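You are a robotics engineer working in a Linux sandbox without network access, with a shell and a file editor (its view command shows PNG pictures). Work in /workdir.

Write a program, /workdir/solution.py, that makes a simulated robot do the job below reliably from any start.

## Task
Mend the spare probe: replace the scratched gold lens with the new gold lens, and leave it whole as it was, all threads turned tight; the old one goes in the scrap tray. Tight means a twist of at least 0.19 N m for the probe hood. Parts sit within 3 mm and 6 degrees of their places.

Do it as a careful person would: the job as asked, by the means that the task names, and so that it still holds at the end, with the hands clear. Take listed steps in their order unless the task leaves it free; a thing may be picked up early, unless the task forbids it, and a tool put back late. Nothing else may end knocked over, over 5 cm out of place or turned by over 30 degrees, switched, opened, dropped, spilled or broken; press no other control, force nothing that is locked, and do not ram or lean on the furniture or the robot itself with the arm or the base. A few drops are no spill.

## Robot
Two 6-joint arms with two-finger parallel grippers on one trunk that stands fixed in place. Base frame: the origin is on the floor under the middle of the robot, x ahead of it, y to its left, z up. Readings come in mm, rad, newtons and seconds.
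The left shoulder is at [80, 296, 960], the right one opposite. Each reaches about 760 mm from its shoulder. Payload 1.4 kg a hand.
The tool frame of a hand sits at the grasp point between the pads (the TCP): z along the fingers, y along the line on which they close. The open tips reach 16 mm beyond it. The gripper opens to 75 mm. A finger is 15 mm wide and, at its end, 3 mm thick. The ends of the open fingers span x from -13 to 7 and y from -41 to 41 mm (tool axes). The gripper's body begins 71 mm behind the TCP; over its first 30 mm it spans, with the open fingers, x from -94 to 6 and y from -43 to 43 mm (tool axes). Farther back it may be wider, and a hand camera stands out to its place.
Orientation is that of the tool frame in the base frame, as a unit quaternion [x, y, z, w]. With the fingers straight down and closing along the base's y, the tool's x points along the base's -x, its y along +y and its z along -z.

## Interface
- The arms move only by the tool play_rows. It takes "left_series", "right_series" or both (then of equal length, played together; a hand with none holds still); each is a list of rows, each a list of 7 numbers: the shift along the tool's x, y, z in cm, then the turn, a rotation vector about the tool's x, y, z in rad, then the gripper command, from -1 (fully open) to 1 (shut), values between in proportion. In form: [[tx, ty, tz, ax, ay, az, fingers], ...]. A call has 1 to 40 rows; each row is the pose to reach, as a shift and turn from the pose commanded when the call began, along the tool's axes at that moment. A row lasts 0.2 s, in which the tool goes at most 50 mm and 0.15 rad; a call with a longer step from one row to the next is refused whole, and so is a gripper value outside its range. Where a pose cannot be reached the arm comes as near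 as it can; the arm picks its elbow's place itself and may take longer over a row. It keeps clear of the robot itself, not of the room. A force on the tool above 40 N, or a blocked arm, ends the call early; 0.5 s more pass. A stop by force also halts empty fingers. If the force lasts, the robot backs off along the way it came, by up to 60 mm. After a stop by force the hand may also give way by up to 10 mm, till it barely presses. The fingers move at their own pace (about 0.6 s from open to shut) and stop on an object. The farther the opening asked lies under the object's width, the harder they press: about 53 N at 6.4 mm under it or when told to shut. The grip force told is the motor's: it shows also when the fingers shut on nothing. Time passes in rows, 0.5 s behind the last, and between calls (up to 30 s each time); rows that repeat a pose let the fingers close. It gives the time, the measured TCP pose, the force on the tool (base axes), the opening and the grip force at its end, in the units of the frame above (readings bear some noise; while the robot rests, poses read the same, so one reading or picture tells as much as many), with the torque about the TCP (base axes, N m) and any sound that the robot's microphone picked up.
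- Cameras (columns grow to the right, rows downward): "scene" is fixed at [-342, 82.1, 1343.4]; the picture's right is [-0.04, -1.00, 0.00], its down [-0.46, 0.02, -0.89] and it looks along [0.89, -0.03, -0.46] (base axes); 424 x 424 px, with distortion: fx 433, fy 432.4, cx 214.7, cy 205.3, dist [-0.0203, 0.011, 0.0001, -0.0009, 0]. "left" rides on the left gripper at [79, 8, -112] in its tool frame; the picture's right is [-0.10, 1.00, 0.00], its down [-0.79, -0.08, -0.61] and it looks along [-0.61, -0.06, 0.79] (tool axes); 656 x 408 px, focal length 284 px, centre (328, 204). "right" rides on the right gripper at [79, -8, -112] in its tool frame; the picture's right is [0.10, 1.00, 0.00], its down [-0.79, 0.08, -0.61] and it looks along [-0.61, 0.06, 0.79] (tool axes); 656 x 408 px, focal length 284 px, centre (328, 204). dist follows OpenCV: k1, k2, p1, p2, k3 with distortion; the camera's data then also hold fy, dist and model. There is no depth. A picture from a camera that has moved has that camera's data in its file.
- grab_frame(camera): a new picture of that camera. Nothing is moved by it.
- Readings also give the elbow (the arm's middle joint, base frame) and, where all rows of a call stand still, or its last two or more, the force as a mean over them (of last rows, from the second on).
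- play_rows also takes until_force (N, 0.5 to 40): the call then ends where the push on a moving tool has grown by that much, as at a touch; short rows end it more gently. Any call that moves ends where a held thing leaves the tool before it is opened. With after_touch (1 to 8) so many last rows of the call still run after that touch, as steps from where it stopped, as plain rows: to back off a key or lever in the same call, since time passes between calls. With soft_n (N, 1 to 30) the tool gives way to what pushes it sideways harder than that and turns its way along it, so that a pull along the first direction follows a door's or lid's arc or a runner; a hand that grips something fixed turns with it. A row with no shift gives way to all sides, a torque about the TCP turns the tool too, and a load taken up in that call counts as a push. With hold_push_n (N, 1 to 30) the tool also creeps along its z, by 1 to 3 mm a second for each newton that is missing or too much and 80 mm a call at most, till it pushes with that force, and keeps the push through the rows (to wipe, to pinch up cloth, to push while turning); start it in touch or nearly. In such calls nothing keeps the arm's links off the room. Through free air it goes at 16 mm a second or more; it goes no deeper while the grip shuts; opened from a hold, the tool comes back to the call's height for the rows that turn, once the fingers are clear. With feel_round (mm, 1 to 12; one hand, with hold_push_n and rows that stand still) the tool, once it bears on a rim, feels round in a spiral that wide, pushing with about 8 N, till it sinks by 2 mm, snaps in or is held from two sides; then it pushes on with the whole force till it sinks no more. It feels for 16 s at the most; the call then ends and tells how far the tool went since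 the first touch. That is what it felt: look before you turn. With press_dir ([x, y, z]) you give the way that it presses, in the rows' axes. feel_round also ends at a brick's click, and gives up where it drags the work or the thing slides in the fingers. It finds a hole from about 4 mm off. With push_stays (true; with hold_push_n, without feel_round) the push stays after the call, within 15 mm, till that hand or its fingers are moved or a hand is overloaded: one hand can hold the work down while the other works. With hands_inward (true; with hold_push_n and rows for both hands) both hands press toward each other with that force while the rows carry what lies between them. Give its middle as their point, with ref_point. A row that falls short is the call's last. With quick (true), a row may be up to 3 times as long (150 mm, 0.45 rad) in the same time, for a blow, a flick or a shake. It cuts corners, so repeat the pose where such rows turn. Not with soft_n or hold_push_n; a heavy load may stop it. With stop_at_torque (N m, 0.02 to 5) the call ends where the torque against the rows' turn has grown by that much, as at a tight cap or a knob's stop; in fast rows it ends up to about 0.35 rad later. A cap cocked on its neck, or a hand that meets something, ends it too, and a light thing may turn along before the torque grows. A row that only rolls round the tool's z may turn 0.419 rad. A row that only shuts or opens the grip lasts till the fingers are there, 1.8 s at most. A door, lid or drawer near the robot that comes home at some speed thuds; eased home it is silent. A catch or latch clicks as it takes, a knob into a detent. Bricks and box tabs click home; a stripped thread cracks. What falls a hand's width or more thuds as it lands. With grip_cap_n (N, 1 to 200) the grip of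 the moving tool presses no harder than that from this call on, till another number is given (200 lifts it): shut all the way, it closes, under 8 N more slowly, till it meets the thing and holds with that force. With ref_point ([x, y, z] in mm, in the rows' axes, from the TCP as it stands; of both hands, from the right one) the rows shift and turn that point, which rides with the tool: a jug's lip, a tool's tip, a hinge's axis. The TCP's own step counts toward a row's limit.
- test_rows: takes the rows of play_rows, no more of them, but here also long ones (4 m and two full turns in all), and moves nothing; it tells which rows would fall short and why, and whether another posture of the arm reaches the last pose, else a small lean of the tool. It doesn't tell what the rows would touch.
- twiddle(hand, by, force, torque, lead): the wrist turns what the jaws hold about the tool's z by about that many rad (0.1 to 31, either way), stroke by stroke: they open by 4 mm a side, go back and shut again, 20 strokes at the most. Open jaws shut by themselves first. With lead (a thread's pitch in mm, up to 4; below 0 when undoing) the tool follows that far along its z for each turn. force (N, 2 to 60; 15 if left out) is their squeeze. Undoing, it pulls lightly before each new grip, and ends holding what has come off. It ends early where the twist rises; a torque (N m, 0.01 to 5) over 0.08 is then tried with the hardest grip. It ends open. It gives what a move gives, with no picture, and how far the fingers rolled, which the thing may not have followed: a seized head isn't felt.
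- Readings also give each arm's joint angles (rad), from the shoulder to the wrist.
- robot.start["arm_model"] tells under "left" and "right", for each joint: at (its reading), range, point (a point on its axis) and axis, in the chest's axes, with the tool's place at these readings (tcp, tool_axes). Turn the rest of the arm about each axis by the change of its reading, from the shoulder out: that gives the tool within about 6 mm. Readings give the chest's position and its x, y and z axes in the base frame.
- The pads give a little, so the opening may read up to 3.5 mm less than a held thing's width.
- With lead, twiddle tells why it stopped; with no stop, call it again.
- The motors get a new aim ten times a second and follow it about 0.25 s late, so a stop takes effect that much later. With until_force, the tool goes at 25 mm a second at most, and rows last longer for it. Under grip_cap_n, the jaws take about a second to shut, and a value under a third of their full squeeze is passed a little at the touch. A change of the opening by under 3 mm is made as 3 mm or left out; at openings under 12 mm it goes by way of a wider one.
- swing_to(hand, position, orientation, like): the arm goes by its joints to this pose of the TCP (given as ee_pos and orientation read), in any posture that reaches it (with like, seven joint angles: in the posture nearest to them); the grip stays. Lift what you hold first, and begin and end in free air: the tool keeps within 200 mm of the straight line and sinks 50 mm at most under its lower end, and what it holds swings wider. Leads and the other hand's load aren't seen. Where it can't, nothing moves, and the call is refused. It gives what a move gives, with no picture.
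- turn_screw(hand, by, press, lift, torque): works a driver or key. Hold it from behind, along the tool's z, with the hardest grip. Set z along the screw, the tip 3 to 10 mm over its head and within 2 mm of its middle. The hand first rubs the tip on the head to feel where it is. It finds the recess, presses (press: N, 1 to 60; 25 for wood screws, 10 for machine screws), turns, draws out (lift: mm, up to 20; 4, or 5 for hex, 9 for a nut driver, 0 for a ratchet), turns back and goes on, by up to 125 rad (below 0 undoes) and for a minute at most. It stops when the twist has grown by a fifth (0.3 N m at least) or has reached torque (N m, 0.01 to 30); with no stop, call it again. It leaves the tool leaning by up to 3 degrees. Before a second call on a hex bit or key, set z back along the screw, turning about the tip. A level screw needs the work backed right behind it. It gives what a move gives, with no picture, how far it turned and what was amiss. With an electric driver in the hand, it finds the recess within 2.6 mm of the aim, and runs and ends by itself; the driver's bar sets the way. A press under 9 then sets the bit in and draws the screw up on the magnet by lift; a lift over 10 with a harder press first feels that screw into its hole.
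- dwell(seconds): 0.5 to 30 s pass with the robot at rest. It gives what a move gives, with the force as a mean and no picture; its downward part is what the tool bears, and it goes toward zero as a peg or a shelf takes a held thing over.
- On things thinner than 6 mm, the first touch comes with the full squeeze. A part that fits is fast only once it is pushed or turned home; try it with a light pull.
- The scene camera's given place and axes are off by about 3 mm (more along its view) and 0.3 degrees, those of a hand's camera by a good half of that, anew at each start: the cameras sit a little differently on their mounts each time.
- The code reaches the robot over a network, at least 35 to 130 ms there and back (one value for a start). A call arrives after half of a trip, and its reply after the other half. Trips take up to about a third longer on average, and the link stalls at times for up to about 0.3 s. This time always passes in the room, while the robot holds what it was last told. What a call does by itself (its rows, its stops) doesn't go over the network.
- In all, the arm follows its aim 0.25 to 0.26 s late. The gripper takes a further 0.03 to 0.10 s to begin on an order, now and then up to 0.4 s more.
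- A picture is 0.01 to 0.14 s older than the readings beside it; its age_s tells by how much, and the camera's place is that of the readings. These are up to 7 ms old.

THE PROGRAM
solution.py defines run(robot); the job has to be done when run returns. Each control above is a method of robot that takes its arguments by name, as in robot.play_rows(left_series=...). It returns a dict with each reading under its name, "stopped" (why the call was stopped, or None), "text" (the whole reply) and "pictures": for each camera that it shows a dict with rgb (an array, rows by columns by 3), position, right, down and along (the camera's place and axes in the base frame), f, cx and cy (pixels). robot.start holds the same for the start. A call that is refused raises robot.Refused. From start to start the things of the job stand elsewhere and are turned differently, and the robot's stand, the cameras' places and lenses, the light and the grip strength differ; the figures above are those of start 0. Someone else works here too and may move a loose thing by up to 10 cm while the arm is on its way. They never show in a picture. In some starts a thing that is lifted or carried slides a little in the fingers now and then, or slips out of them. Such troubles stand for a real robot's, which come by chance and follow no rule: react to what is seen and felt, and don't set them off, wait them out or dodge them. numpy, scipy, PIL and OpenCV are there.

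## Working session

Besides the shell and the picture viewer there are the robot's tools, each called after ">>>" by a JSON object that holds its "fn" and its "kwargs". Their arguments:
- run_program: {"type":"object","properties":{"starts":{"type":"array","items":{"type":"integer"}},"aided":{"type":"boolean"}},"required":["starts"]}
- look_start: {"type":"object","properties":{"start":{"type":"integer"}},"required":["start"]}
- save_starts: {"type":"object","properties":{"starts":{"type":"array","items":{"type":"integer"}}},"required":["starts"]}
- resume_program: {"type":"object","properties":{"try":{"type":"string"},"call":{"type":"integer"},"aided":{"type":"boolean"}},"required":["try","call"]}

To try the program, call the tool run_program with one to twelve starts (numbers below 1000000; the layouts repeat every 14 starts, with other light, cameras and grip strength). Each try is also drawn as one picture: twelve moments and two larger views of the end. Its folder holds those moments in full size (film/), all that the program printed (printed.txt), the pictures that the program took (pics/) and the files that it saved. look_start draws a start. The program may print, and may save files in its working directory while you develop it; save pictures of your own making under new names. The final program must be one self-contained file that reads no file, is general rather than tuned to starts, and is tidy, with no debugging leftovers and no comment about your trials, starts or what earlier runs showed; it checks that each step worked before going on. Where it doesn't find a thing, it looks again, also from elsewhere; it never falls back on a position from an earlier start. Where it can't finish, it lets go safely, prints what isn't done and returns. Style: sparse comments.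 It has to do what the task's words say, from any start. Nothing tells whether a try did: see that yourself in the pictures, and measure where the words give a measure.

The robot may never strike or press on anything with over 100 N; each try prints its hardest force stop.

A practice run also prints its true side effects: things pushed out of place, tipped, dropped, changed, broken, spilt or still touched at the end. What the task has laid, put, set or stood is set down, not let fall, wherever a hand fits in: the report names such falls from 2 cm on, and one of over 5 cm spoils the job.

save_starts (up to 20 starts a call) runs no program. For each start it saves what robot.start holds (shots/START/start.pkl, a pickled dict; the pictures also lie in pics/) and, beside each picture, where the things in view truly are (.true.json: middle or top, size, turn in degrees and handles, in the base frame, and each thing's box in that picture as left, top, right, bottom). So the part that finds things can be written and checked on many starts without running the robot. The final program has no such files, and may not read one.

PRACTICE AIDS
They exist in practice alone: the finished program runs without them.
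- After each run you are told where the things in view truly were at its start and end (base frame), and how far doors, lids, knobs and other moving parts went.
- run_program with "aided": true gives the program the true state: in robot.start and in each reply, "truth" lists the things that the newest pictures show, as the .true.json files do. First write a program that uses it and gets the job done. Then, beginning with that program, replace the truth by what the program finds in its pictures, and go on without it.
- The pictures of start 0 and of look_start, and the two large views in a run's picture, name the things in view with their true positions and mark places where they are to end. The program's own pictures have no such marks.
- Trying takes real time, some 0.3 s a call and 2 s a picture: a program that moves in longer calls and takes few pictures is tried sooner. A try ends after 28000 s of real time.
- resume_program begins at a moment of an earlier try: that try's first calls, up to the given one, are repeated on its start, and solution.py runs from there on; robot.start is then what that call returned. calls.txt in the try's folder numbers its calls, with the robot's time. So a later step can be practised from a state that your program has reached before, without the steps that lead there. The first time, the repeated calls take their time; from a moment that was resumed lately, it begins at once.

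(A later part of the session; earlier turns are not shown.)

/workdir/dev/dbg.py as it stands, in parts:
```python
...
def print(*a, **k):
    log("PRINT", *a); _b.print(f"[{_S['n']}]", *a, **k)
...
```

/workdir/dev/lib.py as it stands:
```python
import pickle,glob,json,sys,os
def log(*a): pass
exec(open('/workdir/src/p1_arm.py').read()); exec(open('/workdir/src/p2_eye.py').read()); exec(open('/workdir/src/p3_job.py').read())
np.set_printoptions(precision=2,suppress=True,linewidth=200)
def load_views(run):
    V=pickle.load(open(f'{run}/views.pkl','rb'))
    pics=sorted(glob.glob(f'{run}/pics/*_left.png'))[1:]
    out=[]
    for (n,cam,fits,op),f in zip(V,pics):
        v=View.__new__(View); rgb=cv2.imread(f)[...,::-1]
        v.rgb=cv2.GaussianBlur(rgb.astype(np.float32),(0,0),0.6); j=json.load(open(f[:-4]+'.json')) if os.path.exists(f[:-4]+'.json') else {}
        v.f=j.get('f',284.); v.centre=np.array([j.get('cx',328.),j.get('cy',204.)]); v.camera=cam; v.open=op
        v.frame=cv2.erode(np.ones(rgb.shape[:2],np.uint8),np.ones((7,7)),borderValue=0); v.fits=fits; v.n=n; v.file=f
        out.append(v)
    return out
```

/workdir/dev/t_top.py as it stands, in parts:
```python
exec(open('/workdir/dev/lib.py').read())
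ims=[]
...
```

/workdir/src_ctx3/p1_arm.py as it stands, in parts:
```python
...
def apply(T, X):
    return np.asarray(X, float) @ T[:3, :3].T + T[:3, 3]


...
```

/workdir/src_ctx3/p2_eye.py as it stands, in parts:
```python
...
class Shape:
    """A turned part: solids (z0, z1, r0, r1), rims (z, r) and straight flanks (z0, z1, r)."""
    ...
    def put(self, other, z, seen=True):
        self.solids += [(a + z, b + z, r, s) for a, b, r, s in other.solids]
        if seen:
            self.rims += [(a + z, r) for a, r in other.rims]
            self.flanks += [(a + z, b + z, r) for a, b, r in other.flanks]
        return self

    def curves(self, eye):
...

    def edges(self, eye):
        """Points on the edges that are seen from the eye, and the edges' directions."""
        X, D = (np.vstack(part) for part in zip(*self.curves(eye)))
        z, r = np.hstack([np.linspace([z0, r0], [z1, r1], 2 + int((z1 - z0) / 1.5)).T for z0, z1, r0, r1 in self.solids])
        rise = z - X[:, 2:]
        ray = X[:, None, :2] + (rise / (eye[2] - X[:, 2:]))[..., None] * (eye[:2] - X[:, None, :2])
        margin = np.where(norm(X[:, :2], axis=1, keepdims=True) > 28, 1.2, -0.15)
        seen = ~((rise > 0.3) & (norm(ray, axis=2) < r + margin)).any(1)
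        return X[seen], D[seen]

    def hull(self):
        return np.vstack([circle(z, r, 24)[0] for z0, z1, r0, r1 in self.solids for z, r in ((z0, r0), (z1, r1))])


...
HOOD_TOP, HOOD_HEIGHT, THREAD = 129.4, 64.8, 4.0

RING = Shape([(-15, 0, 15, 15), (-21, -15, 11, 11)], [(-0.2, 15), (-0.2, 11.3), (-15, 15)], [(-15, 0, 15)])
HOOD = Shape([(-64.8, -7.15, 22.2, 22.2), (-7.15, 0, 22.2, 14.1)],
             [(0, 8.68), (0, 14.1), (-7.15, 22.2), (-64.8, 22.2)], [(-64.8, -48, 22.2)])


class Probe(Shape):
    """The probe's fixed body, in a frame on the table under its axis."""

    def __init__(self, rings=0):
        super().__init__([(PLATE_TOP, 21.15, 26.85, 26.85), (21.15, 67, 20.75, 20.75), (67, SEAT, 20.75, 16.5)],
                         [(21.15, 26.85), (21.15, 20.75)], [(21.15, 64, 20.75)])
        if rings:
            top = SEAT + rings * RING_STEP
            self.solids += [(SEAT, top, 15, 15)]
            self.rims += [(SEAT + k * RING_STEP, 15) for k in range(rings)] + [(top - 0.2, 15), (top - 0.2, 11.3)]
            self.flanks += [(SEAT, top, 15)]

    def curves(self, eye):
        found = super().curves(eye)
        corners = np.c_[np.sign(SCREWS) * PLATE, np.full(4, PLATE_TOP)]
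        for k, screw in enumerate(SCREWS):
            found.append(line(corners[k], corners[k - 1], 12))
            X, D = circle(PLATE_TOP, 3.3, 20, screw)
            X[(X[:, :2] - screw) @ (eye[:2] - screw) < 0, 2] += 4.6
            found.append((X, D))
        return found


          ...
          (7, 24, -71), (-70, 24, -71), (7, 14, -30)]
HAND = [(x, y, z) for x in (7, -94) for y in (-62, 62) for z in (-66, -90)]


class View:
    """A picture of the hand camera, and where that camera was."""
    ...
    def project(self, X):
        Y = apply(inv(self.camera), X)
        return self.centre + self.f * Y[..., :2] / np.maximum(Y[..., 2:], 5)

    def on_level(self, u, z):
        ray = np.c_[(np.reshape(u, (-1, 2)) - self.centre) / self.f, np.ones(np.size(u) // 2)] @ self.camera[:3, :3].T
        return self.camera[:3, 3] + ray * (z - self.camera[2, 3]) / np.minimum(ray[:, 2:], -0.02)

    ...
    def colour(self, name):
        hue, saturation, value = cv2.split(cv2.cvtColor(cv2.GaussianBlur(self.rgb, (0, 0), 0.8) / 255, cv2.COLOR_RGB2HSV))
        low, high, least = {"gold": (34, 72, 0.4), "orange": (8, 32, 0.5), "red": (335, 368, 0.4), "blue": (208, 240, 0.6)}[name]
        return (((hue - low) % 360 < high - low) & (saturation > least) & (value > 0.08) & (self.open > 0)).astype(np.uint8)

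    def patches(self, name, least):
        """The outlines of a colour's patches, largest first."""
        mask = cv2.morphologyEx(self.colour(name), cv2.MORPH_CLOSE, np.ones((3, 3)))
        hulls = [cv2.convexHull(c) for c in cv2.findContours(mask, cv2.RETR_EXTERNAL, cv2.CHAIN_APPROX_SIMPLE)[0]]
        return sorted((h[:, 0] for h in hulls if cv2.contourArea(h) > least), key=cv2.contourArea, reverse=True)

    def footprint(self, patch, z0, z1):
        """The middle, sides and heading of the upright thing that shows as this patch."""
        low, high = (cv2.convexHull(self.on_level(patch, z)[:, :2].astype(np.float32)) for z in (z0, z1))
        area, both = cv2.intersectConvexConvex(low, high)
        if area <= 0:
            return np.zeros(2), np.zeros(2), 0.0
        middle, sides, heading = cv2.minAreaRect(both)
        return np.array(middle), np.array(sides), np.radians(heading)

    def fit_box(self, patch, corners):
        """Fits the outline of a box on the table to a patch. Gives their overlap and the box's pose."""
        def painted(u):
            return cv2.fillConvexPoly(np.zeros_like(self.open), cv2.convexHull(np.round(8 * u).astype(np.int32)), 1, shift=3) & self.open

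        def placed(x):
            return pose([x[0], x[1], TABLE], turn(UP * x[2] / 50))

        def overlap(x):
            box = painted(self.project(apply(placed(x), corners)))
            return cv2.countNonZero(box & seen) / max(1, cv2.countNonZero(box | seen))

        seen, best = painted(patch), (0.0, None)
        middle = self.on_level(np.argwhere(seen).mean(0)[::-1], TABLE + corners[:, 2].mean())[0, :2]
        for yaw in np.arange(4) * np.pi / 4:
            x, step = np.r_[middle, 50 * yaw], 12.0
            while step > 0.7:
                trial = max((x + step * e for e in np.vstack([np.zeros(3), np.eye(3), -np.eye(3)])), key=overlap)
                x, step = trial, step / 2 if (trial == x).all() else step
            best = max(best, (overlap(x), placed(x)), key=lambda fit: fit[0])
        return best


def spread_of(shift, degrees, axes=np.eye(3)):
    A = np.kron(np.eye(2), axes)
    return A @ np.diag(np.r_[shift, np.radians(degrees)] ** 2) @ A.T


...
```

View /workdir/view/m.png

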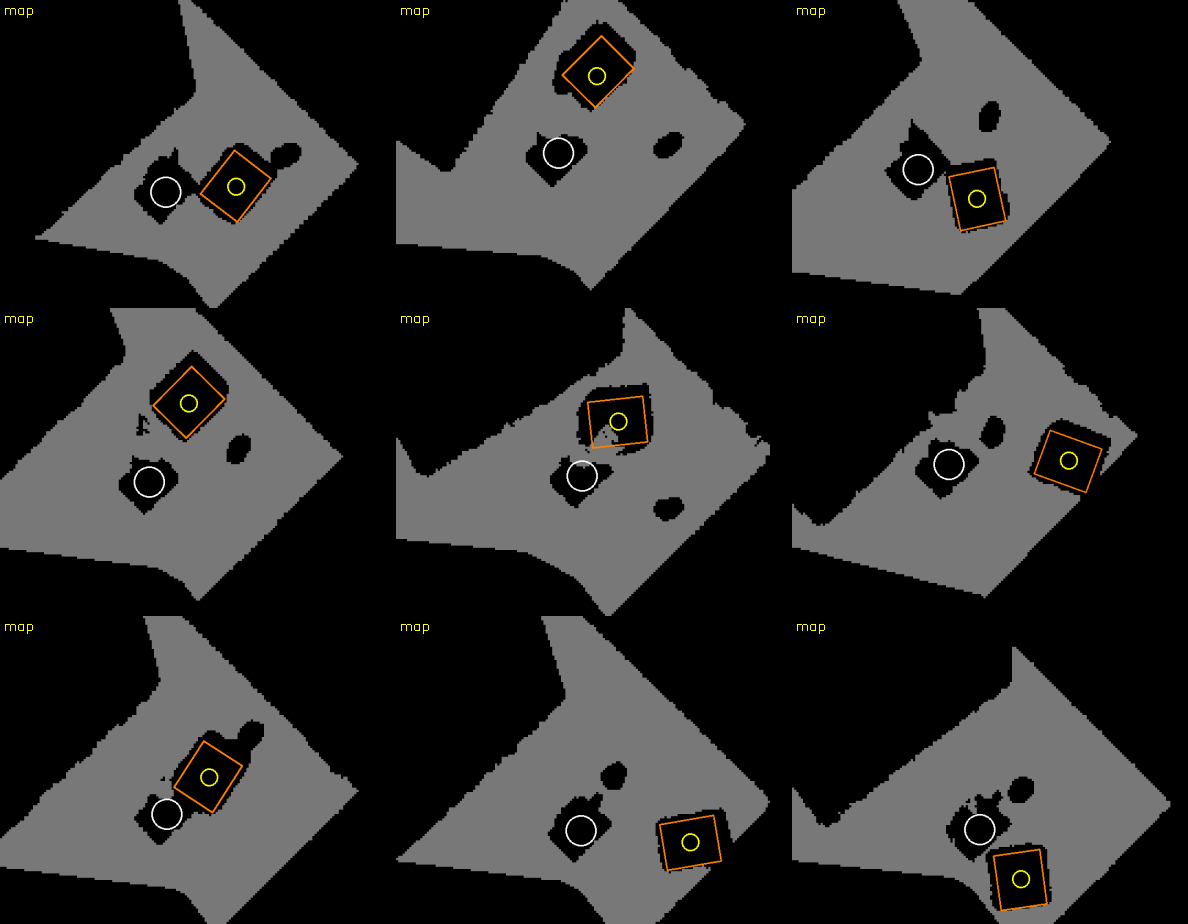

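```bash
cd /workdir; python3 - <<'E'
import re
p='src/p2_eye.py'; s=open(p).read()

old=s[s.index("    def edges(self, eye):"):s.index("    def hull(self):")]
new='''    def edges(self, eye):
        """Points on the edges that are seen from the eye, and the edges' directions."""
        X, D = (np.vstack(part) for part in zip(*self.curves(eye)))
        rays = X[:, None] + ((eye - X) / norm(eye - X, axis=1, keepdims=True))[:, None] * np.geomspace(1, 160, 70)[:, None]
        r = norm(rays[..., :2], axis=2) - np.where(norm(X[:, :2], axis=1, keepdims=True) > 28, 1.2, -0.15)
        seen = np.ones(len(X), bool)
        for z0, z1, r0, r1 in self.solids:
            seen &= ~(r < np.interp(rays[..., 2], [z0 + 0.1, z1 - 0.1], [r0, r1], left=-9, right=-9)).any(1)
        return X[seen], D[seen]

'''
s=s.replace(old,new)

old=s[s.index("RING = Shape("):s.index("class Probe(Shape):")]
new='''RING = Shape([(-15, 0, 15, 15), (-21, -15, 11, 11)], [(-0.2, 15), (-0.2, 11.3), (-15, 15)], [(-15, 0, 15)])
HOOD = Shape([(-64.8, -7.15, 22.2, 22.2), (-7.15, 0, 22.2, 14.1)],
             [(0, 8.68), (0, 14.1), (-7.15, 22.2), (-64.8, 22.2)], [(-64.8, -48, 22.2)])
TOPPLED_RING = Shape([], [(-15, 11), (-21, 11), (-21, 8.5)], [(-21, -15, 11)]).put(RING, 0)
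TOPPLED_HOOD = Shape([], [(-64.8, 20.8)], [(-48, -7.15, 22.2)]).put(HOOD, 0)


'''
s=s.replace(old,new)

s=s.replace('''{"gold": (34, 72, 0.4), "orange": (8, 32, 0.5), "red": (335, 368, 0.4), "blue": (208, 240, 0.6)}[name]''','''COLOURS[name]''')
s=s.replace('''HAND = [(x, y, z) for x in (7, -94) for y in (-62, 62) for z in (-66, -90)]
''','''HAND = [(x, y, z) for x in (7, -94) for y in (-62, 62) for z in (-66, -90)]
# lowest and highest hue, least saturation
COLOURS = {"gold": (33, 80, 0.25), "orange": (8, 32, 0.5), "red": (315, 370, 0.3), "blue": (208, 240, 0.52)}
''')

old=s[s.index("    def footprint(self"):s.index("    def fit_box(self")]
s=s.replace(old,'')
old=s[s.index("    def patches(self"):s.index("    def fit_box(self")]
new='''    def share(self, name, X):
        """How much of the outline round some points has a colour."""
        inside = self.painted(self.project(X))
        return cv2.countNonZero(inside & self.colour(name)) / max(1, cv2.countNonZero(inside))

    def painted(self, u):
        return cv2.fillConvexPoly(np.zeros_like(self.open), cv2.convexHull(np.round(8 * u).astype(np.int32)), 1, shift=3) & self.open

    def blobs(self, mask, z, least, most):
        """Where the patches of a mask with a radius between two bounds lie on a level."""
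        found = []
        for patch in patches(mask, 25):
            middle, radius = cv2.minEnclosingCircle(patch)
            X = self.on_level(middle, z)[0]
            if least < radius * apply(inv(self.camera), X)[2] / self.f < most:
                found.append(X)
        return found

'''
s=s.replace(old,new)
s=s.replace('''        def painted(u):
            return cv2.fillConvexPoly(np.zeros_like(self.open), cv2.convexHull(np.round(8 * u).astype(np.int32)), 1, shift=3) & self.open

''','')
s=s.replace("box = painted(self","box = self.painted(self").replace("seen, best = painted(patch)","seen, best = self.painted(patch)")
s=s.replace('''def spread_of(''','''def patches(mask, least):
    """The outlines of a mask's patches, largest first."""
    mask = cv2.morphologyEx(mask, cv2.MORPH_CLOSE, np.ones((3, 3)))
    hulls = [cv2.convexHull(c) for c in cv2.findContours(mask, cv2.RETR_EXTERNAL, cv2.CHAIN_APPROX_SIMPLE)[0]]
    return sorted((h[:, 0] for h in hulls if cv2.contourArea(h) > least), key=cv2.contourArea, reverse=True)


def spread_of(''')
open(p,'w').write(s)
E
cat > dev/t_edges.py <<'E'
exec(open('/workdir/dev/lib.py').read())
import time
new=Shape.edges
ns={}; exec(open('/workdir/src_ctx3/p1_arm.py').read()+open('/workdir/src_ctx3/p2_eye.py').read(),ns)
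old=ns['Shape'].edges
for name,sh,eye in [('ring',RING,[-100,10,100]),('ring',RING,[-130,10,25]),('hood',HOOD,[-100,10,70]),('probe',Probe(3),[-100,30,230]),('probe',Probe().put(HOOD,HOOD_TOP),[-100,-60,200]),('probe',Probe().put(HOOD,HOOD_TOP),[-250,-60,330])]:
    eye=np.array(eye,float); t=time.time(); a=new(sh,eye)[0]; t1=time.time(); b=old(sh,eye)[0]; t2=time.time()
    A={tuple(x.round(2)) for x in a}; B={tuple(x.round(2)) for x in b}
    print(name,len(A),len(B),len(A-B),len(B-A),round(t1-t,4),round(t2-t1,4), sorted({x[2] for x in A-B}), sorted({x[2] for x in B-A}))
E
python3 dev/t_edges.py
```

```text
ring 130 130 0 0 0.0015 0.0004 [] []
ring 131 131 0 0 0.0009 0.0004 [] []
hood 164 165 0 1 0.0011 0.0007 [] [np.float64(-7.15)]
probe 376 376 0 0 0.0033 0.0024 [] []
probe 337 336 2 1 0.003 0.0027 [np.float64(55.43)] [np.float64(122.25)]
probe 351 352 0 1 0.003 0.0026 [] [np.float64(122.25)]
```

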